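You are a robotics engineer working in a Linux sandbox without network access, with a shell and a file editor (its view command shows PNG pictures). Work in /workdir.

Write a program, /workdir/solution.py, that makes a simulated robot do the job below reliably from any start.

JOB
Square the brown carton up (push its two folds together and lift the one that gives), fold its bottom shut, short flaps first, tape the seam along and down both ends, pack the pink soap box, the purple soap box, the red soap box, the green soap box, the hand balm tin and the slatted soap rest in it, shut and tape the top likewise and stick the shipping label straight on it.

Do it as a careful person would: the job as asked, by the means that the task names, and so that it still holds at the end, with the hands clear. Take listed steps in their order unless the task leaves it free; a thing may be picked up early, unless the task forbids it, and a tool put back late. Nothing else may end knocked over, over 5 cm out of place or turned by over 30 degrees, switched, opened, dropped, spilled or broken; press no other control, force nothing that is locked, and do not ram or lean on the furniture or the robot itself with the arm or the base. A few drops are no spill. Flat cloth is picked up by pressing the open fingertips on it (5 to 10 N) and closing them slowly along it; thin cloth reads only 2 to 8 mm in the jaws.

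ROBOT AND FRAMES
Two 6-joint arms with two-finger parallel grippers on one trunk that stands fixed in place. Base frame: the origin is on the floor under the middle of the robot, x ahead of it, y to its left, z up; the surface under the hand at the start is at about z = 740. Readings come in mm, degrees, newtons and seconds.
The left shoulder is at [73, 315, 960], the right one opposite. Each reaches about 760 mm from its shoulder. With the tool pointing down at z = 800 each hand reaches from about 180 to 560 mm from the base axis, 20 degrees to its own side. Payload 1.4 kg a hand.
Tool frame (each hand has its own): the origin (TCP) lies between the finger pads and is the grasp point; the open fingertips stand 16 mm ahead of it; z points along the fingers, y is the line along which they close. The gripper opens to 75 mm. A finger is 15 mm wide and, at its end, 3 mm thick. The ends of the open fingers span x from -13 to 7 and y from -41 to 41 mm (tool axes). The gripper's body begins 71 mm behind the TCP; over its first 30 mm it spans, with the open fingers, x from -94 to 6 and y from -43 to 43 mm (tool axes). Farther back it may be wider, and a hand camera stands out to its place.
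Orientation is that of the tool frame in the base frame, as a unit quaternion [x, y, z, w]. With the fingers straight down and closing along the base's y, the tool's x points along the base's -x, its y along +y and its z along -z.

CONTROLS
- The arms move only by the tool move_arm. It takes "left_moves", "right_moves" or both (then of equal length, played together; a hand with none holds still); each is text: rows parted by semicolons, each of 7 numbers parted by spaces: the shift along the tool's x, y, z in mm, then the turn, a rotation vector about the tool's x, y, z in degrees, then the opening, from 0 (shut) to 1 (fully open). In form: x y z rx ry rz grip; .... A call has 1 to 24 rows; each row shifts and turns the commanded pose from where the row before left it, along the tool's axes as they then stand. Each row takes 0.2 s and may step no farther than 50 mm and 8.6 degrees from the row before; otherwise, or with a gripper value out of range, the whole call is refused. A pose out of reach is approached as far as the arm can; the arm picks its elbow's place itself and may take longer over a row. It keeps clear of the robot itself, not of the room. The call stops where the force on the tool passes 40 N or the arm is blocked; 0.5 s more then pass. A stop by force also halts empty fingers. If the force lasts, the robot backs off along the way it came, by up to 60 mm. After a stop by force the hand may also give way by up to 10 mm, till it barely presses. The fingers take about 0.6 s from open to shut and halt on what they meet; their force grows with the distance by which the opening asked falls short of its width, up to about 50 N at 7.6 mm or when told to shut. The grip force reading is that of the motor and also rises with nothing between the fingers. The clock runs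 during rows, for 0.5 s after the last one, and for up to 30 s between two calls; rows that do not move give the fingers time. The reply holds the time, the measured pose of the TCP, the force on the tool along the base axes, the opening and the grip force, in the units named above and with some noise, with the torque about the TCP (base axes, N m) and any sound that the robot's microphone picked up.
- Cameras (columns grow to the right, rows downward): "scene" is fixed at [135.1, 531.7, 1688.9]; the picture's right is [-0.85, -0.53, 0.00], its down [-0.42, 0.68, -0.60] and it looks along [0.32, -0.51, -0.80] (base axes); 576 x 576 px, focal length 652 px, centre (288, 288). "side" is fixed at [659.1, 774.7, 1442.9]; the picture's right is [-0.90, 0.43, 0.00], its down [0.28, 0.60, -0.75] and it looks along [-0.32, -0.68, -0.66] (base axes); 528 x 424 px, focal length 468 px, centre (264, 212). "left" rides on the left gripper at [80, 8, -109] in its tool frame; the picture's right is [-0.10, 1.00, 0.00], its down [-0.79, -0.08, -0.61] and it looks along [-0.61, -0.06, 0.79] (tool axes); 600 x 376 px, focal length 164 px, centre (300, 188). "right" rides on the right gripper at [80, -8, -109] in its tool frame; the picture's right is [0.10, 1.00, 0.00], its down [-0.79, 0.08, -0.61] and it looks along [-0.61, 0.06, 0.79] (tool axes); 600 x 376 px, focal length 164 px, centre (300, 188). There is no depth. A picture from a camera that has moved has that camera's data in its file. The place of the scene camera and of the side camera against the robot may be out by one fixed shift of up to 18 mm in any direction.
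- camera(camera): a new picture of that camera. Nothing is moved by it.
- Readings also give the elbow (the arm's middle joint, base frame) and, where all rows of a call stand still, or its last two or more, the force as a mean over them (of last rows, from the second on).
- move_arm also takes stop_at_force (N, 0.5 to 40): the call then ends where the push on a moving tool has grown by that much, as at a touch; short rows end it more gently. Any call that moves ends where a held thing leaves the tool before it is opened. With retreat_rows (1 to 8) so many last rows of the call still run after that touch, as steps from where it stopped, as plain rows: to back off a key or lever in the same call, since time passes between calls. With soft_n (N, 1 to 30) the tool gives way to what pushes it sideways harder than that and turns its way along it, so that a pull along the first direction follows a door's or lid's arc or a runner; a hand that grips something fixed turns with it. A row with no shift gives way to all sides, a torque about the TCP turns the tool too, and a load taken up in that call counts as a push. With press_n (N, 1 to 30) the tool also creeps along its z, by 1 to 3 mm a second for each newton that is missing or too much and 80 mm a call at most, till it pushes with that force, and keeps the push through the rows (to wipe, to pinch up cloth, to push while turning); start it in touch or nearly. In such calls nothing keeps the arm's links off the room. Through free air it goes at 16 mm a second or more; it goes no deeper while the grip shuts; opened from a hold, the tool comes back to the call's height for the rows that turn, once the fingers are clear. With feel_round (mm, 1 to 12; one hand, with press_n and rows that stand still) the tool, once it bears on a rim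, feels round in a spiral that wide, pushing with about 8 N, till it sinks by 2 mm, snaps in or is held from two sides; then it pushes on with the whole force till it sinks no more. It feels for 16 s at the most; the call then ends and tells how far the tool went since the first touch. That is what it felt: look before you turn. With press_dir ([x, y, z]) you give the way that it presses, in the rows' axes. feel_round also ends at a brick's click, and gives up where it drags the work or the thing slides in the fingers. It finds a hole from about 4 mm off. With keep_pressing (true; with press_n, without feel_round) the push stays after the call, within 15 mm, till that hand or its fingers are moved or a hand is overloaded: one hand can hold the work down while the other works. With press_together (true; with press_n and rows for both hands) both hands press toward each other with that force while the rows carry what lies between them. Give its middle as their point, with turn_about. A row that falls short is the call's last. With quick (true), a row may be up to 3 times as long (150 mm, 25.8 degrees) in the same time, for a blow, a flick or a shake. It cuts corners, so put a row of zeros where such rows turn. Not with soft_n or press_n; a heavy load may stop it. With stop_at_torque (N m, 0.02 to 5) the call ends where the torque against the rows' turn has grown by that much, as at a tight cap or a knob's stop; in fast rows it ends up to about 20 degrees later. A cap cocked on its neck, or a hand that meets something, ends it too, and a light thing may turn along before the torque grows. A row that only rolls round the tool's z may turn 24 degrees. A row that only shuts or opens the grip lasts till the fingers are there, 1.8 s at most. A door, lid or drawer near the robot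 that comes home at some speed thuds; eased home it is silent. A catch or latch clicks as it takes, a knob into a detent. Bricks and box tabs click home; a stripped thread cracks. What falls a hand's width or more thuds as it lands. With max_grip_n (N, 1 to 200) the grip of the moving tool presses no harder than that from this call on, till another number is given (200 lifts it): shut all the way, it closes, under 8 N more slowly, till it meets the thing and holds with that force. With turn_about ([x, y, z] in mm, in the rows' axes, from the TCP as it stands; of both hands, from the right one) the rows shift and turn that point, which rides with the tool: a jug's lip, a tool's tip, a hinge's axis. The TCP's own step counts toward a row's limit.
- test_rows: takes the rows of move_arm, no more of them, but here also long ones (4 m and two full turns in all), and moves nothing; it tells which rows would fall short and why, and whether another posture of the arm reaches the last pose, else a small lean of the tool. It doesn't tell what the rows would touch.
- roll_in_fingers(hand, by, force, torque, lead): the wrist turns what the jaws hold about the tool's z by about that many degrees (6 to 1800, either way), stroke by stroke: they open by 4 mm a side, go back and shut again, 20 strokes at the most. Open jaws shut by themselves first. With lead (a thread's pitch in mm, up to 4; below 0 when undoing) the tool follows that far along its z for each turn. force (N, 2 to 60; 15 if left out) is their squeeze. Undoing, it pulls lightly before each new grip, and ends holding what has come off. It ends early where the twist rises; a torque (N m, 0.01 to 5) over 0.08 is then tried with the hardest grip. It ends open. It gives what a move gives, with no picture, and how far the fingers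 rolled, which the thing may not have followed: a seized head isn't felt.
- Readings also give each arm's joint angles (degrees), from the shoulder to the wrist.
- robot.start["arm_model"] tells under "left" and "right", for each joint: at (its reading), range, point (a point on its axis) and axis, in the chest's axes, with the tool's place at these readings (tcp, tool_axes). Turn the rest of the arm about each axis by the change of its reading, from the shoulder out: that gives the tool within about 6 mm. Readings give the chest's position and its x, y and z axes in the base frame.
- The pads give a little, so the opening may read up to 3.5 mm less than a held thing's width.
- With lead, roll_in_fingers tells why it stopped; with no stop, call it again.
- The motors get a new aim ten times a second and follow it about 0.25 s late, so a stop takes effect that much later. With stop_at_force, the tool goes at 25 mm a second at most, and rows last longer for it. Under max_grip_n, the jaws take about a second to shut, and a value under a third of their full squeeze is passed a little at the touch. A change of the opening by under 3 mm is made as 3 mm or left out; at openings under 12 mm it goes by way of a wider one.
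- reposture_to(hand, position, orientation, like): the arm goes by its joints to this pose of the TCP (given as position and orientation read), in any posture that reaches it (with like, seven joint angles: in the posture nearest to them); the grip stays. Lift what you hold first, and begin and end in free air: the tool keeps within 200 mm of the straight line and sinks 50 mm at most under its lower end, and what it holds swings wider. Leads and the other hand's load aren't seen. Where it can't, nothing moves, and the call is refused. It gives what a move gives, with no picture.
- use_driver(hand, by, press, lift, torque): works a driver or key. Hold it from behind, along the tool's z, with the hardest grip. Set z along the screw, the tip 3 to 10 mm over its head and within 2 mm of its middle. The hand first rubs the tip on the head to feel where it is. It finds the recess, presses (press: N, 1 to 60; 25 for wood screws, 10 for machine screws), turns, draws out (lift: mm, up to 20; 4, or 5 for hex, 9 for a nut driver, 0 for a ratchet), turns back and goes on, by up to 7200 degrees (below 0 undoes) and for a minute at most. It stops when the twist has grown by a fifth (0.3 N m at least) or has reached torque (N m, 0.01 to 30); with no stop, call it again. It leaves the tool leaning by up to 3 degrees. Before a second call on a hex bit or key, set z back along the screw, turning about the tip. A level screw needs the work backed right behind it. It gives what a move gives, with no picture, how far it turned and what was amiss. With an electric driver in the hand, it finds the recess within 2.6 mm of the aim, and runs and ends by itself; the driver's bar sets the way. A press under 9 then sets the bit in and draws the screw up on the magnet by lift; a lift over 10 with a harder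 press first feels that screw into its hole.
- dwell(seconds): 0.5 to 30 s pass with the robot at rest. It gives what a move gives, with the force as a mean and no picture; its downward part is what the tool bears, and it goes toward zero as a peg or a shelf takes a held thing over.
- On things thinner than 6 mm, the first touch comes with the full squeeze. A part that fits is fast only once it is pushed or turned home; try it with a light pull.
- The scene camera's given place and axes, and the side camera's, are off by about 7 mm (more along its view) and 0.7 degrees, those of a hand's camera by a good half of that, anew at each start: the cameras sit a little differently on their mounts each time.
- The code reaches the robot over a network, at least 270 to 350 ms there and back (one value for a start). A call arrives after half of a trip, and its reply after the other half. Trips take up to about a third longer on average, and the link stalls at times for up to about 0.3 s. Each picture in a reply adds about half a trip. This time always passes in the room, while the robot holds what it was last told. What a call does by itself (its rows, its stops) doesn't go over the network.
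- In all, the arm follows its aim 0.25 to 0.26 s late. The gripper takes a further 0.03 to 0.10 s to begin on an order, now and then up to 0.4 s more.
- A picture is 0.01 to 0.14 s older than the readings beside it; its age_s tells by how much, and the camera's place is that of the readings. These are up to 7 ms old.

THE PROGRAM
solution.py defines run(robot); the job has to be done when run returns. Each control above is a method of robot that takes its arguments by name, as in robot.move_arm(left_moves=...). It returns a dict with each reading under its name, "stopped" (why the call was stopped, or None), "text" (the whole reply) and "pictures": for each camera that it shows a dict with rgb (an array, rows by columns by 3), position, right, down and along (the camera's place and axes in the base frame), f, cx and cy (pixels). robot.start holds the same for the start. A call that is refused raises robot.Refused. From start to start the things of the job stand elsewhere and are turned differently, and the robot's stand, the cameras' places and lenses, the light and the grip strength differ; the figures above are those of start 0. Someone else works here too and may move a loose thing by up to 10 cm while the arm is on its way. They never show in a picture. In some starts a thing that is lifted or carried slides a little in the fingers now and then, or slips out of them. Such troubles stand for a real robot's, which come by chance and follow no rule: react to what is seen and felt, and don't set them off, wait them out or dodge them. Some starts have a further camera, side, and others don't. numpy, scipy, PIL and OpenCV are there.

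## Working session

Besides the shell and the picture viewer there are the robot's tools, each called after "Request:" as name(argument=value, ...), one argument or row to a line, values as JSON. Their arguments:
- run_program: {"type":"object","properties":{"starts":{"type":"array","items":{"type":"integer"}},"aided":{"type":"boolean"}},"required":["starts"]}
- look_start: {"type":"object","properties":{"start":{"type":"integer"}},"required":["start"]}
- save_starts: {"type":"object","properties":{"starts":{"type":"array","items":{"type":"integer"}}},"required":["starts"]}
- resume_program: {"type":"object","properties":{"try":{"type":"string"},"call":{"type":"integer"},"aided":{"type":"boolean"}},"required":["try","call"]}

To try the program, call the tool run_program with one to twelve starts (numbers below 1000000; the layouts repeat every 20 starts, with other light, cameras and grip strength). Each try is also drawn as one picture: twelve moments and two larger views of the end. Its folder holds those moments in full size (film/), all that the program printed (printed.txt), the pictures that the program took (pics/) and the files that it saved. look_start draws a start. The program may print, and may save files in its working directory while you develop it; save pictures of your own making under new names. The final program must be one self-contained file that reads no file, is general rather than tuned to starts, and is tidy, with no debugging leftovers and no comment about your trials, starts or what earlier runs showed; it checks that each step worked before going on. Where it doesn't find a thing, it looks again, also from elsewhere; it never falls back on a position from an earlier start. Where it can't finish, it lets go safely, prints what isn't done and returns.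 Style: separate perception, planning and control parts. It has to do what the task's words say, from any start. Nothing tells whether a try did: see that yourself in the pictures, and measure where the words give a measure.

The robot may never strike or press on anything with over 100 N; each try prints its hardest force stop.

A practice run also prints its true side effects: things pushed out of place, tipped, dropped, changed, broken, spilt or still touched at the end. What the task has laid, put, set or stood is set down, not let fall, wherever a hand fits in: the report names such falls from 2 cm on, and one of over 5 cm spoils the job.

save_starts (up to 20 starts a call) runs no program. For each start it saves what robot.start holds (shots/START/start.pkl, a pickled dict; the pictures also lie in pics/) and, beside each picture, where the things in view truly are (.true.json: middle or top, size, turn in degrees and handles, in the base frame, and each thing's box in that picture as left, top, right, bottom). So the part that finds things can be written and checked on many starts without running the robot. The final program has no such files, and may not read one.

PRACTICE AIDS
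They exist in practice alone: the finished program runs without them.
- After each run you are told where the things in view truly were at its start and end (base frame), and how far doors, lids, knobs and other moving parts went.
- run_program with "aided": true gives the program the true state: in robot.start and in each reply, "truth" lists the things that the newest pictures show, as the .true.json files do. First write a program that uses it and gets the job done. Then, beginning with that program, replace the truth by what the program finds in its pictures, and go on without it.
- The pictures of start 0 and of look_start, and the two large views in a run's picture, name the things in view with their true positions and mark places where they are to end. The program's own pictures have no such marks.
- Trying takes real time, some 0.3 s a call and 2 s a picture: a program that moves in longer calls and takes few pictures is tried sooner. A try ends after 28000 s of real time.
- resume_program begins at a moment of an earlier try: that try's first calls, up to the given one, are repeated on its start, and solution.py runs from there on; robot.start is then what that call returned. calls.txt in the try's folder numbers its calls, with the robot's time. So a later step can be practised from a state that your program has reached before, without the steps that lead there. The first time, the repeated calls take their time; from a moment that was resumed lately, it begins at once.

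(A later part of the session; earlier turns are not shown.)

```bash
cd /workdir && cat src/a_* src/b_* src/c_*
```

```text
import functools
import itertools
import math

import cv2
import numpy as np
from scipy.spatial.distance import cdist
from scipy.spatial.transform import Rotation

# --------------------------------------------------------------------------------------
# Geometry (mm, degrees, newtons; base frame unless said otherwise)
# --------------------------------------------------------------------------------------
X, Y, Z = np.eye(3)
SIDE = {"left": 1, "right": -1}
HANDS = tuple(SIDE)


def vec(*v):
    return np.array(v, float)


def unit(v):
    return np.asarray(v, float) / np.linalg.norm(v)


def sin(deg):
    return math.sin(math.radians(deg))


def cos(deg):
    return math.cos(math.radians(deg))


def wrap(deg, period=360.0):
    return (deg + period / 2) % period - period / 2


def rot(axis, deg):
    """The turn about a unit axis."""
    return cv2.Rodrigues(axis * math.radians(deg))[0]


def rotvec(R):
    return np.degrees(Rotation.from_matrix(R).as_rotvec())


def from_rotvec(v):
    return cv2.Rodrigues(np.radians(np.asarray(v, float)))[0]


def heading(v):
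    return math.degrees(math.atan2(v[1], v[0]))


def cross_matrix(v):
    return np.array([[0, -v[2], v[1]], [v[2], 0, -v[0]], [-v[1], v[0], 0]], float)


DOWN = np.diag([-1.0, 1.0, -1.0])


class Pose:
    """A rigid placement. pose @ other chains two of them, pose(x, y, z) places a point."""

    def __init__(self, p=(0, 0, 0), R=None):
        self.p = np.array(p, float)
        self.R = np.eye(3) if R is None else np.array(R, float)

    def __matmul__(self, other):
        return Pose(self.p + self.R @ other.p, self.R @ other.R)

    def __call__(self, *point):
        return self.apply(vec(*point))

    def apply(self, points):
        return np.asarray(points, float) @ self.R.T + self.p

    def inv(self):
        return Pose(-self.R.T @ self.p, self.R.T)

    def shifted(self, by):
        return Pose(self.p + by, self.R)

    def turned(self, R, about):
        return Pose(about + R @ (self.p - about), R @ self.R)

    def toward(self, other, part):
        turn = from_rotvec(rotvec(self.R.T @ other.R) * part)
        return Pose(self.p + (other.p - self.p) * part, self.R @ turn)

    @property
    def yaw(self):
        return heading(self.R[:, 0])


def upright(p, yaw):
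    return Pose(p, rot(Z, yaw))


def apart(a, b, reach=150.0):
    """About how far a point within reach of the origin moves between two poses."""
    return np.linalg.norm(a.p - b.p) + reach * math.radians(np.linalg.norm(rotvec(a.R.T @ b.R)))


# --------------------------------------------------------------------------------------
# The arms' build
# --------------------------------------------------------------------------------------
SHOULDER_OUT, UPPER_ARM, FOREARM, FOREARM_RISE, WRIST_LINK = 20.0, 264.0, 245.0, 60.0, 74.0
TCP_FROM_WRIST = vec(44, 0, 166)
HAND_MASS_CENTRE = vec(-40, 0, -100)
FINGERTIP = 16.0
FULL_OPENING = 75.0
# azimuth, shoulder, elbow, wrist pitch, wrist swing, roll
JOINT_LOW = vec(-140, -88, 2, -86, -88, -118)
JOINT_HIGH = vec(140, 118, 175, 86, 88, 118)
JOINT_STIFFNESS = vec(300, 300, 300, 15, 14, 11)  # N m per radian
WRIST_SAG = vec(0, 0, 0, 0.0037, 0.0037, 0)  # degrees per mm of the hand's lever
TOOL_AT_ZERO = np.array([[0, 0, 1], [0, 1, 0], [-1, 0, 0]], float)


def other(hand):
    return HANDS[1 - HANDS.index(hand)]


def arm_base(hand):
    return vec(60, 300 * SIDE[hand], 960)


def joints_for(hand, pose, longer=0.0):
    """The joint angles that give this tool pose, or None beyond the arm's length."""
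    wrist = pose.apply(-TCP_FROM_WRIST) - arm_base(hand)
    azimuth = heading(wrist)
    R = rot(Z, -azimuth) @ pose.R
    swing = np.degrees(np.arcsin(max(-1, min(1, R[1, 2]))))
    pitch = heading((R[0, 2], -R[2, 2]))
    out = math.hypot(*wrist[:2]) - SHOULDER_OUT - longer - WRIST_LINK * cos(pitch)
    up = wrist[2] + WRIST_LINK * sin(pitch)
    fore, span = math.hypot(FOREARM, FOREARM_RISE), math.hypot(out, up)
    if not 40 < span < UPPER_ARM + fore - 3:
        return None
    bend = math.acos((UPPER_ARM ** 2 + span ** 2 - fore ** 2) / (2 * UPPER_ARM * span))
    upper = heading((out, up)) + math.degrees(bend)
    lower = heading((out - UPPER_ARM * cos(upper), up - UPPER_ARM * sin(upper)))
    lower -= heading((FOREARM, FOREARM_RISE))
    roll = heading(((rot(Y, pitch) @ rot(Z, swing) @ TOOL_AT_ZERO).T @ R)[:, 0])
    return vec(azimuth, 90 - upper, upper - lower, pitch + lower, swing, roll)


def arm_chain(hand, q, longer=0.0):
    """The tool pose, and a point and the direction of each joint's axis."""
    p, R = arm_base(hand), np.eye(3)
    links = (((0, 0, 0), Z, q[0]), ((SHOULDER_OUT + longer, 0, 0), Y, q[1] - 90), ((UPPER_ARM, 0, 0), Y, q[2]),
             ((FOREARM, 0, FOREARM_RISE), Y, q[3]), ((WRIST_LINK, 0, 0), Z, q[4]), ((0, 0, 0), X, q[5]))
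    points, axes = np.empty((2, 6, 3))
    for i, (offset, axis, angle) in enumerate(links):
        p, R = p + R @ offset, R @ rot(axis, angle)
        points[i], axes[i] = p, R @ axis
    R = R @ TOOL_AT_ZERO
    return Pose(p + R @ TCP_FROM_WRIST, R), points, axes


def joint_torques(points, axes, force, at):
    """The torque (N mm) that a force at a point puts on each joint."""
    return ((at - points) @ cross_matrix(force) * axes).sum(axis=1)


class Arm:
    """An arm as it truly stands. Its readings are off by small errors that calibration finds:
    six joint offsets, the tool's shift in a middling pose, the base's tilt, the length, the camera's mount."""

    SPREAD = vec(0.3, 0.4, 0.4, 2.2, 2.2, 2.8, 2.5, 2.5, 5, 0.3, 0.3, 1, 3.5, 3.5, 8, 0.3, 0.3, 0.3)

    def __init__(self, hand, given_mount, errors=None):
        self.hand, self.given_mount = hand, given_mount
        self.errors = np.zeros(len(self.SPREAD)) if errors is None else errors
        side = SIDE[hand]
        usual = vec(0, 0.45, 0, 0, 0, 0, 0.5, -1.5 * side, -3.8, 0.2 * side, -0.5, -2.5, 0, 0, 0, 0, 0, 0)
        self.offsets, shift, tilt, (self.longer,), mount = np.split(usual + self.errors, (6, 9, 11, 12))
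        self.mount = given_mount @ Pose(mount[:3], from_rotvec(mount[3:]))
        middling = Pose((380, 300 * side, 850), DOWN)
        drift = arm_chain(hand, joints_for(hand, middling) + self.offsets)[0].p - middling.p
        self.stand = Pose(shift - drift).turned(from_rotvec((*tilt, 0)), arm_base(hand))
        self.unstand = self.stand.inv()

    def _slack(self, q):
        pose, points, axes = arm_chain(self.hand, q)
        return self.offsets + WRIST_SAG * joint_torques(points, axes, -Z, pose.apply(HAND_MASS_CENTRE))

    def at(self, q):
        """Where the tool truly is at these joint readings."""
        return self.stand @ arm_chain(self.hand, q + self._slack(q), self.longer)[0]

    def joints(self, pose):
        """The joint readings at which the tool truly has this pose, or None beyond the arm's length."""
        q = joints_for(self.hand, self.unstand @ pose, self.longer)
        return None if q is None else q - self._slack(q)

    def true(self, read):
        q = joints_for(self.hand, read)
        return read if q is None else self.at(q)

    def to_read(self, pose):
        q = self.joints(pose)
        return pose if q is None else arm_chain(self.hand, np.clip(q, JOINT_LOW, JOINT_HIGH))[0]

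    def margin(self, pose):
        """Degrees left to the nearest joint stop; below zero where the pose is out of reach."""
        q = self.joints(pose)
        return -99.0 if q is None else min((q - JOINT_LOW).min(), (JOINT_HIGH - q).min())


def under_load(hand, pose, *loads):
    """What to aim at so that the soft arm rests at pose while it exerts loads: (force, point)."""
    q = joints_for(hand, pose)
    if q is None:
        return pose
    _, points, axes = arm_chain(hand, q)
    torque = sum(joint_torques(points, axes, force, at) for force, at in loads) / 1000
    return arm_chain(hand, q + np.degrees(torque / JOINT_STIFFNESS))[0]


def tip_pose(point, R, tip=(0, 0, FINGERTIP)):
    """The tool pose that puts the middle between the fingertips, or another spot of the tool, at this point."""
    return Pose(point - R @ tip, R)


@functools.cache
def hand_balls(opening):
    """Balls (x, y, z, radius) in the tool frame that cover a hand; the first three cover its camera."""
    balls = [(82, 0, -112, 20), (45, 0, -109, 9), (15, 0, -109, 9), (-44, 0, -120, 33), (-44, 0, -160, 36)]
    balls += [(x, y, -86, 18) for x in (-79, -56, -32, -9) for y in (-28, 0, 28)]
    for side in (1, -1):
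        for x, y, z, r in ((2, 1.5, 13, 3), (-7, 1.5, 13, 3), (1, 3, 0, 6), (-11, 3, 0, 6), (-2, 6, -20, 9),
                           (-22, 6, -20, 9), (-5, 11, -44, 13), (-32, 11, -44, 13), (-8, 12, -62, 13),
                           (-45, 12, -62, 13), (-82, 10, -64, 12)):
            balls.append((x, side * (opening / 2 + y), z, r))
    return np.array(balls, float)


def placed(pose, balls):
    balls = np.reshape(balls, (-1, 4))
    return np.c_[pose.apply(balls[:, :3]), balls[:, 3]]


def arm_balls(hand, pose, opening):
    """Balls in the base frame that cover the hand, the wrist and the forearm."""
    balls = placed(pose, hand_balls(round(opening)))
    q = joints_for(hand, pose)
    if q is None:
        return balls
    _, points, axes = arm_chain(hand, q)
    wrist = [(*(points[4] + 54 * axes[4]), 33), (*points[3], 48), (*points[2], 55)]
    fore = [(*(points[2] + (points[3] - points[2]) * part), 42) for part in (0.25, 0.5, 0.75)]
    return np.vstack([balls, wrist, fore])


def ball_gap(a, b):
    return (cdist(a[:, :3], b[:, :3]) - a[:, None, 3] - b[None, :, 3]).min()


# --------------------------------------------------------------------------------------
# The things of the job
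# --------------------------------------------------------------------------------------
TABLE = 740.0
SHEET_LEAN = 32.0


class Solid:
    """A box, or a drum round its z axis. stuff says how it looks; without stuff it only hides and hinders."""

    def __init__(self, pose, size, stuff=None, drum=False):
        self.pose, self.size, self.stuff, self.drum = pose, np.array(size, float), stuff, drum


class Solids:
    """Several solids, stacked for quick questions."""

    def __init__(self, solids):
        self.R = np.array([s.pose.R for s in solids])
        self.p = np.array([s.pose.p for s in solids])
        self.half = np.array([s.size for s in solids]) / 2

    def gaps(self, balls):
        """The distance from each solid to the nearest ball."""
        beyond = np.abs((balls[None, :, :3] - self.p[:, None]) @ self.R) - self.half[:, None]
        distance = np.linalg.norm(np.maximum(beyond, 0), axis=2) + np.minimum(beyond.max(axis=2), 0)
        return (distance - balls[:, 3]).min(axis=1)

    def gap(self, balls):
        return self.gaps(balls).min()

    def hits(self, origin, rays):
        """How far along each ray (in ray lengths) each solid is met."""
        start = (origin - self.p)[:, None] @ self.R
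        ahead = rays[None] @ self.R + 1e-9
        a, b = (-self.half[:, None] - start) / ahead, (self.half[:, None] - start) / ahead
        near, far = np.minimum(a, b).max(axis=2), np.maximum(a, b).min(axis=2)
        return np.where((near < far) & (near > 0), near, np.inf)


class Room:
    """What stands where: the solids and the pose of each thing, by name."""

    def __init__(self):
        self.poses = {}
        self.solids = {"table": [Solid(Pose((500, 0, TABLE - 50)), (1400, 2400, 100))],
                       "robot": [Solid(Pose((20, 0, 865)), (220, 760, 60)), Solid(Pose((0, 0, 1200)), (60, 60, 700))]}

    def put(self, name, pose, solids=None):
        self.poses[name] = pose
        self.solids[name] = SHAPES[name](pose) if solids is None else solids

    def remove(self, name):
        self.solids.pop(name, None)

    def without(self, *names):
        return [solid for name, solids in self.solids.items() if name not in names for solid in solids]

    def obstacles(self, *but):
        return Solids(self.without(*but))


# The carton's own frame lies in the middle of the squared tube: x across the seam, y along it, z through it.
CARD = 3.5
HALF_WIDTH, HALF_LENGTH, FLAP = 81.7, 111.7, 80.0  # to the middle of the card
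LONG_HINGE, SHORT_HINGE = 50.5, 46.5
NEAR, FAR, RIGHT, LEFT = range(4)  # the long flaps at -x and +x, the short ones at -y and +y
OPEN, SHUT = (0, 0, 0, 0), (90, 90, 90, 90)
ON_FLAPS, ON_BOTTOM = LONG_HINGE + FLAP + 0.5, LONG_HINGE + CARD / 2  # height of the middle as it stands
FLAT_SHEAR = 2.0
FOLD_LEFT, FOLD_RIGHT = 110.0, -270.0  # of the flat carton, from the middle of the wall that lies lowest


def carton_solids(middle, upper=OPEN, lower=OPEN, shear=90.0):
    across = vec(sin(shear), -cos(shear), 0) * (HALF_WIDTH - CARD / 2)
    first = -X * (HALF_WIDTH - CARD / 2)
    along = Y * (HALF_LENGTH - CARD / 2)
    walls = ((first, 180), (first + 2 * across, 0), (first + across - along, shear + 180), (first + across + along, shear))
    solids = []
    for i, (centre, facing) in enumerate(walls):
        length, hinge = (2 * HALF_LENGTH, LONG_HINGE) if i < 2 else (2 * HALF_WIDTH, SHORT_HINGE)
        wall = middle @ upright(centre, facing) @ Pose(X * CARD / 2)
        solids.append(Solid(wall, (CARD, length, 2 * hinge), "card"))
        for end, angle in ((1, upper[i]), (-1, lower[i])):
            flap = wall @ Pose(end * hinge * Z, rot(Y, -end * angle)) @ Pose(end * FLAP / 2 * Z)
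            solids.append(Solid(flap, (CARD, length - 9, FLAP), "card"))
    return solids


def lying_carton(place, shear=FLAT_SHEAR):
    """The carton on a long wall, an open end toward the robot; place is under the middle of that wall."""
    return carton_solids(place @ Pose(Z * (HALF_WIDTH + CARD / 2), np.c_[Z, Y, -X]), shear=shear)


class Carton:
    """The standing carton: its place on the table, whether it stands on open flaps, and how its upper flaps lie."""

    def __init__(self, place, on_flaps, flaps=OPEN):
        self.place, self.on_flaps, self.flaps = place, on_flaps, tuple(flaps)
        self.middle = ON_FLAPS if on_flaps else ON_BOTTOM
        self.long_hinge, self.short_hinge = self.middle + LONG_HINGE, self.middle + SHORT_HINGE
        self.top = self.long_hinge + CARD / 2

    def at(self, place=None, flaps=None):
        return Carton(place or self.place, self.on_flaps, self.flaps if flaps is None else flaps)

    def flap(self, which, angle):
        """An upper flap's frame: origin in the middle of its crease, x out of its outer face, z toward its edge."""
        out, height = (HALF_WIDTH, self.long_hinge) if which in (NEAR, FAR) else (HALF_LENGTH, self.short_hinge)
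        return self.place @ upright(height * Z, (180, 0, -90, 90)[which]) @ Pose(out * X, rot(Y, -angle))

    def solids(self):
        return carton_solids(self.place.shifted(Z * self.middle), self.flaps, OPEN if self.on_flaps else SHUT)


def resting(size, stuff):
    return lambda place: [Solid(place @ Pose(Z * size[2] / 2), size, stuff)]


# The gun's frame: origin in the handle, x toward the head, z along the roller's axle (up where it lies).
BOARD = 11.0
GUN_HALF, GUN_WEIGHT, GUN_MASS_CENTRE = 29.0, 4.8, vec(124, 10, 0)
ROLL, ROLL_RADIUS = vec(130, 25.5, 0), 53.0
ROLLER, ROLLER_RADIUS = vec(232, -31.5, 0), 14.0
HANDLE_WIDTH = 24.0


def gun_solids(gun):
    return [Solid(gun @ Pose((6.5, 0, 0)), (127, HANDLE_WIDTH, 28), "red"),
            Solid(gun @ Pose(ROLL), (2 * ROLL_RADIUS, 2 * ROLL_RADIUS, 52), "tape", drum=True),
            Solid(gun @ Pose(ROLL + 26 * Z), (74, 74, 3), "red", drum=True),
            Solid(gun @ Pose((215, -24, 0)), (62, 44, 56))]


# The label's frame: origin in its middle, x along it, into the feeder.
LABEL_SIZE, FEEDER_HEIGHT = vec(114, 76, 0.3), 75.0


def feeder_solids(label):
    return [Solid(label, LABEL_SIZE, "white"),
            Solid(label @ Pose((30, 0, -FEEDER_HEIGHT / 2 - 0.5)), (110, 120, FEEDER_HEIGHT), "dark")]


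# The goods, in the order of packing. Each one's frame lies under its middle, with x along it.
SOAP, TIN, REST = (82, 54, 31), (49, 49, 24), (90, 52, 19)
GOODS = {"pink soap box": SOAP, "purple soap box": SOAP, "red soap box": SOAP, "green soap box": SOAP,
         "hand balm tin": TIN, "slatted soap rest": REST}


def tin_solids(place):
    return [Solid(place @ Pose(Z * (TIN[2] - 1)), (45, 45, 2), "white", drum=True),
            Solid(place @ Pose(Z * (TIN[2] / 2 - 1)), (TIN[0], TIN[1], TIN[2] - 2), drum=True)]


def rest_solids(place):
    return [Solid(place @ Pose((x, 0, REST[2] - 2.5)), (10, REST[1], 5), "slats") for x in range(-40, 41, 16)]


SHAPES = {name: resting(SOAP, name.split()[0]) for name in GOODS if "box" in name}
SHAPES.update({"hand balm tin": tin_solids, "slatted soap rest": rest_solids, "carton": lying_carton,
               "goods board": resting((330, 170, BOARD), "wood"), "tool board": resting((320, 250, BOARD), "wood"),
               "gun": gun_solids, "feeder": feeder_solids})
```

```bash
cd /workdir && cat src/d_* src/e_*
```

```text
# --------------------------------------------------------------------------------------
# Perception: pictures
# --------------------------------------------------------------------------------------
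# How stuff looks once the table is made grey: hue and its range, then the limits of saturation and of brightness
LOOKS = {"card": (35, 16, 0.2, 0.72, 0.25, 9), "wood": (32, 16, 0.38, 1.1, 0.1, 0.95),
         "slats": (32, 14, 0.4, 0.9, 0.62, 9), "tape": (34, 12, 0.66, 1.1, 0.3, 9),
         "pink": (345, 22, 0.14, 0.58, 0.5, 9), "red": (0, 18, 0.55, 1.1, 0.25, 9),
         "purple": (268, 30, 0.17, 1.1, 0.2, 9), "green": (130, 40, 0.16, 1.1, 0.2, 9),
         "white": (0, 360, -1, 0.2, 0.95, 9), "dark": (0, 360, -1, 1.1, -1, 0.36),
         "table": (0, 360, -1, 0.12, 0.45, 1.35)}


def likeness(hsv, stuff):
    """From 0 to 1: how much these colours look like the stuff."""
    hue, hue_range, least_sat, most_sat, least_value, most_value = LOOKS[stuff]
    h, s, v = np.moveaxis(hsv, -1, 0)
    room = ((hue_range - np.abs(wrap(h - hue))) / 8, (s - least_sat) / 0.1, (most_sat - s) / 0.1,
            (v - least_value) / 0.15, (most_value - v) / 0.15)
    return np.clip(functools.reduce(np.minimum, room) + 0.5, 0, 1)


def sample(image, pixels, outside=None):
    grid = pixels.astype(np.float32).reshape(len(pixels), -1, 2)
    border = cv2.BORDER_REPLICATE if outside is None else cv2.BORDER_CONSTANT
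    values = cv2.remap(image, grid, None, cv2.INTER_LINEAR, borderMode=border, borderValue=outside or 0)
    return values.reshape(*pixels.shape[:-1], *image.shape[2:])


def camera_pose(picture):
    axes = np.c_[picture["right"], picture["down"], picture["along"]]
    return Pose(picture["position"], Rotation.from_matrix(axes).as_matrix())


class View:
    """A hand camera's picture, with the posture it was taken in and the parts that the robot hides."""

    def __init__(self, picture, arm, opening, other_arm, grey=None):
        self.hand, self.opening, self.other_arm = arm.hand, opening, other_arm
        self.rgb = cv2.GaussianBlur(picture["rgb"], (0, 0), 0.6)
        self.focal, self.centre = picture["f"], vec(picture["cx"], picture["cy"]) - 0.5
        self.joints = joints_for(arm.hand, camera_pose(picture) @ arm.given_mount.inv())
        self.set_arm(arm)
        self.grey = self._table_colour() if grey is None else grey

    def set_arm(self, arm):
        self.tool = arm.at(self.joints)
        self.camera = self.tool @ arm.mount
        self.hidden = np.zeros(self.rgb.shape[:2], np.uint8)
        parts = [list(itertools.product((-94, 8), (-48, 48), (-62, -125)))]
        for side in (1, -1):
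            inner = side * self.opening / 2
            finger = ((7, 4, 17), (-13, 4, 17), (8, 12, -20), (8, 29, -50), (8, 29, -65), (-94, 29, -55))
            parts.append([(x, inner + side * y, z) for x, out, z in finger for y in (0, out)])
        for corners in parts:
            cv2.fillConvexPoly(self.hidden, cv2.convexHull(np.int32(self.project(self.tool.apply(corners)))), 1)
        for *centre, radius in self.other_arm:
            depth = self.depth(vec(*centre))
            if depth > 30:
                size = 1.2 * radius * self.focal * np.linalg.norm(centre - self.camera.p) / depth ** 2
                cv2.circle(self.hidden, tuple(np.int32(self.project(vec(*centre)))), int(min(size, 200)), 1, -1)
        self.hidden = cv2.dilate(self.hidden, np.ones((9, 9), np.uint8))

    def depth(self, points):
        return (points - self.camera.p) @ self.camera.R[:, 2]

    def project(self, points):
        local = (points - self.camera.p) @ self.camera.R
        return local[..., :2] / np.maximum(local[..., 2:], 1) * self.focal + self.centre

    def rays(self, pixels):
        return np.c_[(pixels - self.centre) / self.focal, np.ones(len(pixels))] @ self.camera.R.T

    def shows(self, pixels):
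        return sample(self.hidden, pixels, outside=1) == 0

    def colours(self, pixels=None):
        """Hue, saturation and brightness against the table's, at these pixels or all over."""
        rgb = self.rgb if pixels is None else sample(self.rgb, pixels)
        return cv2.cvtColor((rgb / self.grey).astype(np.float32), cv2.COLOR_RGB2HSV)

    def _table_colour(self):
        """The table is the bluest of what fills much of the view down."""
        spots = np.stack(np.meshgrid(np.arange(300, 560, 4.0), np.arange(-450, 450, 4.0), [TABLE]), -1)[:, :, 0]
        pixels = self.project(spots)
        rgb = sample(self.rgb, pixels)[self.shows(pixels)].astype(float) + 1
        rgb = rgb[rgb.min(axis=1) > 50]
        warmth = rgb[:, :2].sum(axis=1) / rgb[:, 2]
        low, high = np.percentile(warmth, (8, 35))
        return np.median(rgb[(warmth >= low) & (warmth <= high)], axis=0)


# --------------------------------------------------------------------------------------
# Perception: fitting solids to pictures
# --------------------------------------------------------------------------------------
def rim_points(solid, eye, spacing):
    """Points on a solid's outline as seen from eye, the edges' directions, and ways out of the solid (all local)."""
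    half = solid.size / 2
    if solid.drum:
        angles = np.linspace(0, 2 * np.pi, max(8, int(2 * np.pi * half[0] / spacing)), endpoint=False)
        out = np.c_[np.cos(angles), np.sin(angles), 0 * angles]
        near_side = out @ eye > half[0]
        height = np.where(near_side, -1, 1) * np.sign(eye[2]) * half[2]
        return out * half[0] + np.outer(height, Z), np.cross(Z, out), out + np.outer(np.sign(height), Z)
    points, ways, outs = [], [], []
    for a, (j, k) in enumerate(((1, 2), (2, 0), (0, 1))):
        for sj, sk in itertools.product((1, -1), repeat=2):
            if solid.size[a] > 12 and (eye[j] * sj > half[j]) != (eye[k] * sk > half[k]):
                count = max(2, int(solid.size[a] / spacing))
                out = np.zeros((count, 3))
                out[:, j], out[:, k] = sj, sk
                edge = out * half
                edge[:, a] = ((np.arange(count) + 0.5) / count - 0.5) * (solid.size[a] - 4)
                points.append(edge)
                ways.append(np.tile(np.eye(3)[a], (count, 1)))
                outs.append(out)
    return [np.vstack(part) if part else np.zeros((0, 3)) for part in (points, ways, outs)]


def outline(view, solids, others, spacing=4.0):
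    """Where the view should show the solids' borders against other stuff:
    the points, the outward normals in the picture, and the numbers of their solids."""
    parts = []
    for i, solid in enumerate(solids):
        if solid.stuff:
            eye = solid.pose.inv().apply(view.camera.p)
            points, ways, outs = rim_points(solid, eye, spacing * max(100, np.linalg.norm(eye)) / view.focal)
            R = solid.pose.R.T
            parts.append(np.c_[solid.pose.apply(points), ways @ R, outs @ R, np.full(len(points), i)])
    rows = np.vstack(parts)
    if len(rows):
        rows = rows[(view.depth(rows[:, :3]) > 25) & view.shows(view.project(rows[:, :3]))]
    if not len(rows):
        return np.zeros((0, 3)), np.zeros((0, 2)), np.zeros(0, int)
    points, pixels = rows[:, :3], view.project(rows[:, :3])
    normals = (view.project(points + rows[:, 3:6]) - pixels)[:, ::-1] * (1, -1)
    normals *= np.sign(((view.project(points + rows[:, 6:9]) - pixels) * normals).sum(axis=1))[:, None]
    normals /= np.linalg.norm(normals, axis=1)[:, None] + 1e-9
    everything, owners = Solids(solids + others), rows[:, 9].astype(int)
    stuffs = np.array([solid.stuff or "" for solid in solids + others] + [""])
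    beyond = everything.hits(view.camera.p, view.rays(pixels + 1.5 * normals))
    behind = stuffs[np.where(np.isfinite(beyond.min(axis=0)), beyond.argmin(axis=0), -1)]
    before = everything.hits(view.camera.p, points - view.camera.p)
    before[owners, np.arange(len(owners))] = np.inf
    keep = (before.min(axis=0) > 0.985) & (behind != stuffs[owners])
    return points[keep], normals[keep], owners[keep]


def match_edges(view, pixels, normals, stuffs, reach):
    """How far along each normal the stuff truly ends, and how plainly (0 to 1)."""
    steps = np.arange(-reach - 2, reach + 2.01, 0.5)
    line = pixels[:, None] + steps[None, :, None] * normals[:, None]
    lab = cv2.cvtColor(sample(view.rgb, line).astype(np.float32) / 255, cv2.COLOR_RGB2Lab) * (0.6, 1, 1)
    change = np.linalg.norm(lab[:, 5:-3] - lab[:, 3:-5], axis=2) * view.shows(line[:, 4:-4])
    hsv, like = view.colours(line), np.zeros(line.shape[:2])
    for stuff in set(stuffs):
        like[stuffs == stuff] = likeness(hsv[stuffs == stuff], stuff)
    inside, outside = np.maximum(like[:, :-8], like[:, 2:-6]), like[:, 8:]
    steps, rows = steps[4:-4], np.arange(len(pixels))
    merit = change * (0.1 + inside) * (1.3 - outside) * np.exp(-0.5 * (steps / reach) ** 2)
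    best = np.clip(merit.argmax(axis=1), 1, len(steps) - 2)
    for _ in range(2):
        rise = np.sign(change[rows, best + 1] - change[rows, best - 1]).astype(int)
        best = np.clip(best + rise * (change[rows, best + rise] > change[rows, best]), 1, len(steps) - 2)
    a, b, c = (change[rows, best + i] for i in (-1, 0, 1))
    between = np.clip(0.5 * (a - c) / np.minimum(a - 2 * b + c, -1e-6), -1, 1)
    return steps[best] + 0.5 * between, np.clip(b / 4, 0, 1) * np.clip(0.2 + inside[rows, best], 0, 1)


def twists(poses, moved):
    """The small motions (turn in radians, shift at the origin) that take poses to moved."""
    turn = Rotation.from_matrix([b.R @ a.R.T for a, b in zip(poses, moved)]).as_rotvec()
    shift = np.array([b.p - a.p for a, b in zip(poses, moved)])
    return np.c_[turn, shift - np.cross(turn, [a.p for a in poses])]


class Fit:
    """Adjusts a model's numbers till its outline lies on the views' edges.
    model(numbers) gives the views' camera poses and the solids; spread says how far each number may be off."""

    EDGE_NOISE = 2.0  # pixels, as neighbouring points err alike
    CAMERA_PLAY = vec(0.002, 0.002, 0.002, 0.6, 0.6, 0.6)  # radians and mm

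    def __init__(self, views, model, usual, spread, others, reaches, start=None, play=1.0):
        self.views, self.model, self.others = views, model, others
        usual, spread = np.array(usual, float), np.array(spread, float)
        count = len(usual)
        scale = np.r_[spread, np.tile(self.CAMERA_PLAY * play, len(views))]
        off = np.zeros(len(scale))
        off[:count] = 0 if start is None else (start - usual) / spread
        cameras, solids = model(usual + spread * off[:count])
        poses = cameras + [solid.pose for solid in solids]
        motions = []
        for change in np.diag(spread) * 0.01:
            cameras, solids = model(usual + spread * off[:count] + change)
            motions.append(twists(poses, cameras + [solid.pose for solid in solids]) * 100)
        self.motions = np.stack(motions, axis=2)
        for reach in reaches:
            slopes, misses, plain = self._measure(off * scale, count, reach, scale)
            step = np.zeros(len(off))
            for softness in (reach / 2, reach / 3, reach / 4, reach / 5):
                weights = plain / (1 + ((misses - slopes @ step) / max(softness, 0.6)) ** 2) / self.EDGE_NOISE ** 2
                normal = slopes.T @ (slopes * weights[:, None]) + np.eye(len(off))
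                step = np.linalg.solve(normal, slopes.T @ (weights * misses) - off)
            off += step
        self.numbers = usual + spread * off[:count]
        self.doubt = spread * np.sqrt(np.diag(np.linalg.inv(normal))[:count])
        self.agrees = (np.abs(misses - slopes @ step) < 1.2) & (plain > 0.5)
        self.share = self.agrees.sum() / max(len(self.agrees), 15)

    def _measure(self, values, count, reach, scale):
        cameras, solids = self.model(values[:count])
        stuffs = np.array([solid.stuff or "" for solid in solids])
        slopes, misses, plain, self.marks = [np.zeros((0, len(values)))], [[]], [[]], []
        for i, (view, camera) in enumerate(zip(self.views, cameras)):
            own = slice(count + 6 * i, count + 6 * i + 6)
            kept, view.camera = view.camera, Pose(camera.p + values[own][3:],
                                                  from_rotvec(np.degrees(values[own][:3])) @ camera.R)
            points, normals, owners = outline(view, solids, self.others)
            if len(points):
                pixels = view.project(points)
                miss, how = match_edges(view, pixels, normals, stuffs[owners], reach)
                across = np.c_[normals * view.focal, -((pixels - view.centre) * normals).sum(axis=1)]
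                pull = across @ view.camera.R.T / view.depth(points)[:, None]
                slope = np.zeros((len(points), len(values)))
                motion = self.motions[len(cameras) + owners] - self.motions[i]
                slope[:, :count] = np.einsum("ni,nik->nk", np.c_[np.cross(points, pull), pull], motion)
                slope[:, own] = -np.c_[np.cross(points - view.camera.p, pull), pull] * scale[own]
                slopes.append(slope)
                misses.append(miss)
                plain.append(how)
                self.marks.append((i, pixels, owners))
            view.camera = kept
        return np.vstack(slopes), np.concatenate(misses), np.concatenate(plain)


def nudged(pose, numbers):
    """The pose shifted by (x, y) and turned about the upright by the third number."""
    return Pose(pose.p + (*numbers[:2], 0), rot(Z, numbers[2]) @ pose.R)


def search(views, shape, guess, span, turns, step, others=()):
    """Tries a shape at places round the guess. Gives the best pose, and by how much its stuff lies
    more inside its outline than outside (0 to 1)."""
    line = np.arange(-span, span + 0.1, step)
    shifts = np.stack(np.meshgrid(line, line, [0.0]), axis=-1).reshape(-1, 3)
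    scores, counts = np.zeros((2, len(turns), len(shifts)))
    stuffs = np.array([solid.stuff or "" for solid in shape(guess)])
    for view in views:
        hsv = view.colours()
        maps = {stuff: np.where(view.hidden, np.nan, cv2.GaussianBlur(likeness(hsv, stuff), (0, 0), 1)).astype(np.float32)
                for stuff in set(stuffs) - {""}}
        mask, view.hidden = view.hidden, np.zeros_like(view.hidden)
        for i, turn in enumerate(turns):
            points, normals, owners = outline(view, shape(nudged(guess, (0, 0, turn))), list(others), 2.5 * step)
            for stuff, like in maps.items():
                own = stuffs[owners] == stuff
                if own.any():
                    pixels = view.project(points[own] + shifts[:, None])
                    aside = normals[own] * np.maximum(0.8 * step * view.focal / view.depth(points[own]), 1.5)[:, None]
                    contrast = sample(like, pixels - aside, np.nan) - sample(like, pixels + aside, np.nan)
                    scores[i] += np.nansum(contrast, axis=1)
                    counts[i] += 0.35 * own.sum() + 0.65 * np.isfinite(contrast).sum(axis=1)
        view.hidden = mask
    scores /= np.maximum(counts, 6)
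    i, j = np.unravel_index(scores.argmax(), scores.shape)
    return nudged(guess, (*shifts[j, :2], turns[i])), scores[i, j]


# --------------------------------------------------------------------------------------
# Perception: finding the things and the arms' errors
# --------------------------------------------------------------------------------------
FINE = (5, 3, 2, 2)


def calibrate(arms, views, poses, others, reaches):
    """Fits the arms' errors and the things' places to all views at once, and sets the views right."""
    count = len(Arm.SPREAD)

    def unpack(numbers):
        fitted = {hand: Arm(hand, arms[hand].given_mount, numbers[i * count:(i + 1) * count])
                  for i, hand in enumerate(HANDS)}
        return fitted, dict(zip(poses, map(nudged, poses.values(), numbers[2 * count:].reshape(-1, 3))))

    def model(numbers):
        fitted, places = unpack(numbers)
        return ([fitted[view.hand].at(view.joints) @ fitted[view.hand].mount for view in views],
                [solid for name, place in places.items() for solid in SHAPES[name](place)])

    spread = np.r_[Arm.SPREAD, Arm.SPREAD, np.tile((40, 40, 8), len(poses))]
    start = np.r_[arms["left"].errors, arms["right"].errors, np.zeros(3 * len(poses))]
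    fit = Fit(views, model, 0 * spread, spread, others, reaches, start)
    arms, poses = unpack(fit.numbers)
    for view in views:
        view.set_arm(arms[view.hand])
    return arms, poses, fit


def settle(views, shape, guess, others, reaches=FINE, more=(), more_spread=()):
    """Fits shape(pose, *more numbers) to the views from a near guess. Gives the pose and the fit."""
    cameras = [view.camera for view in views]
    fit = Fit(views, lambda numbers: (cameras, shape(nudged(guess, numbers), *numbers[3:])),
              (0, 0, 0, *more), (25, 25, 12, *more_spread), others, reaches)
    return nudged(guess, fit.numbers), fit


def nearest_views(views, point, count):
    def cost(view):
        seen = view.depth(point) > 50 and view.shows(view.project(point)[None])[0]
        ray = point - view.camera.p
        return np.linalg.norm(ray) ** 2 / max(-ray[2], 1) + (0 if seen else 1e4)

    return sorted(views, key=cost)[:count]


def find(views, shape, guess, span, turns, others, step=4.0):
    """Searches for a shape and fits it. Gives the pose and how well it agrees (0 to 1)."""
    pose, contrast = search(views, shape, guess, span, list(turns), step)
    pose, fit = settle(views, shape, pose, others)
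    return pose, min(fit.share, 2 * contrast)


def find_sheets(views, others):
    """The sheets of paper that lean at the back of the bench, as one slab for each strip of the table."""
    xs, slabs = np.arange(480, 800, 4.0), []
    for middle in range(-420, 421, 70):
        spots = np.array([(x, middle + y, TABLE) for x in xs for y in (-24, -8, 8, 24)])
        shades = []
        for view in views:
            pixels = view.project(spots)
            seen = view.shows(pixels) & (view.depth(spots) > 50)
            for near in (0 * X, -25 * X, 25 * Y, -25 * Y):
                seen &= Solids(others).hits(view.camera.p, spots + near - view.camera.p).min(axis=0) > 1
            shades.append(np.ma.array(view.colours(pixels[:, None])[:, 0, 2], mask=~seen).reshape(len(xs), -1))
        shades = np.ma.hstack(shades)
        rises = shades[4:] - shades[:-4]
        rise = np.ma.median(rises, axis=1).filled(0) * (rises.count(axis=1) >= 10)
        if rise.max() > 0.12:
            foot = xs[np.argmax(rise > max(0.12, 0.5 * rise.max())) + 2]
            slabs.append(Solid(Pose((foot, middle, TABLE), rot(Y, SHEET_LEAN)) @ Pose((50, 0, 160)), (100, 180, 320)))
    return slabs


def find_thing(views, room, name, guess, span, turns, step=4.0):
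    """Finds a thing of known shape, puts it into the room, and tells how sure that is (0 to 1)."""
    pose, sure = find(nearest_views(views, guess.p, 4), SHAPES[name], guess, span, turns,
                      room.without("table", name), step)
    room.put(name, pose)
    return sure


def map_bench(views, arms, room):
    """Finds the arms' errors and the things on the bench. Tells how sure the least sure finding is."""
    others = room.without("table")
    guess = search(views[:1], lying_carton, upright((370, 50, TABLE), 0), 160, range(-20, 21, 4), 8)[0]
    fitted, poses, _ = calibrate(arms, views[:1], {"carton": guess}, others, (24, 16, 10, 6))
    fitted, poses, fit = calibrate(fitted, views, poses, others, (24, 16, 10, 6, 4, 3, 2))
    arms.update(fitted)
    room.put("carton", poses["carton"])
    sure = [fit.share,
            find_thing(views, room, "feeder", upright((470, -440, TABLE + BOARD + FEEDER_HEIGHT), 0), 200, range(-24, 25, 6), 6)]
    beside = upright((*room.poses["feeder"].p[:2], TABLE), room.poses["feeder"].yaw)
    sure += [find_thing(views, room, "gun", beside @ Pose((-120, 130, BOARD + GUN_HALF)), 130, range(-18, 19, 3)),
             find_thing(views, room, "tool board", beside @ Pose((-35, 62, 0)), 60, range(-6, 7, 3)),
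             find_thing(views, room, "goods board", upright((420, 350, TABLE), 0), 190, range(-90, 90, 3), 6)]
    room.solids["goods"] = resting((315, 155, SOAP[2]), None)(room.poses["goods board"].shifted(Z * BOARD))
    room.solids["sheets"] = find_sheets(views, room.without("table"))
    return sure


PULL_IN = (10, 6, 4, 3, 2, 2)


def find_lying(views, guess, shears, span, others):
    """The carton on a long wall, opened to about one of these angles: its place, its angle, and how sure that is."""
    turns = range(-span // 5, span // 5 + 1, 4)
    tried = [(*search(views, lambda place: lying_carton(place, shear), guess, span, turns, 5), shear) for shear in shears]
    place, _, shear = max(tried, key=lambda found: found[1])
    place, fit = settle(views, lying_carton, place, others, PULL_IN, (shear,), (8,))
    return place, fit.numbers[3], fit.share


def find_standing(views, expected, span, others):
    """The standing carton with its upper flaps as they are, and how sure that is."""
    def shape(place, *flaps):
        return expected.at(place, flaps or None).solids()

    guess = search(views, shape, expected.place, span, range(-span // 3, span // 3 + 1, 5), 5)[0] if span else expected.place
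    place, fit = settle(views, shape, guess, others, PULL_IN, expected.flaps, (10,) * 4)
    return expected.at(place, fit.numbers[3:]), fit.share
```

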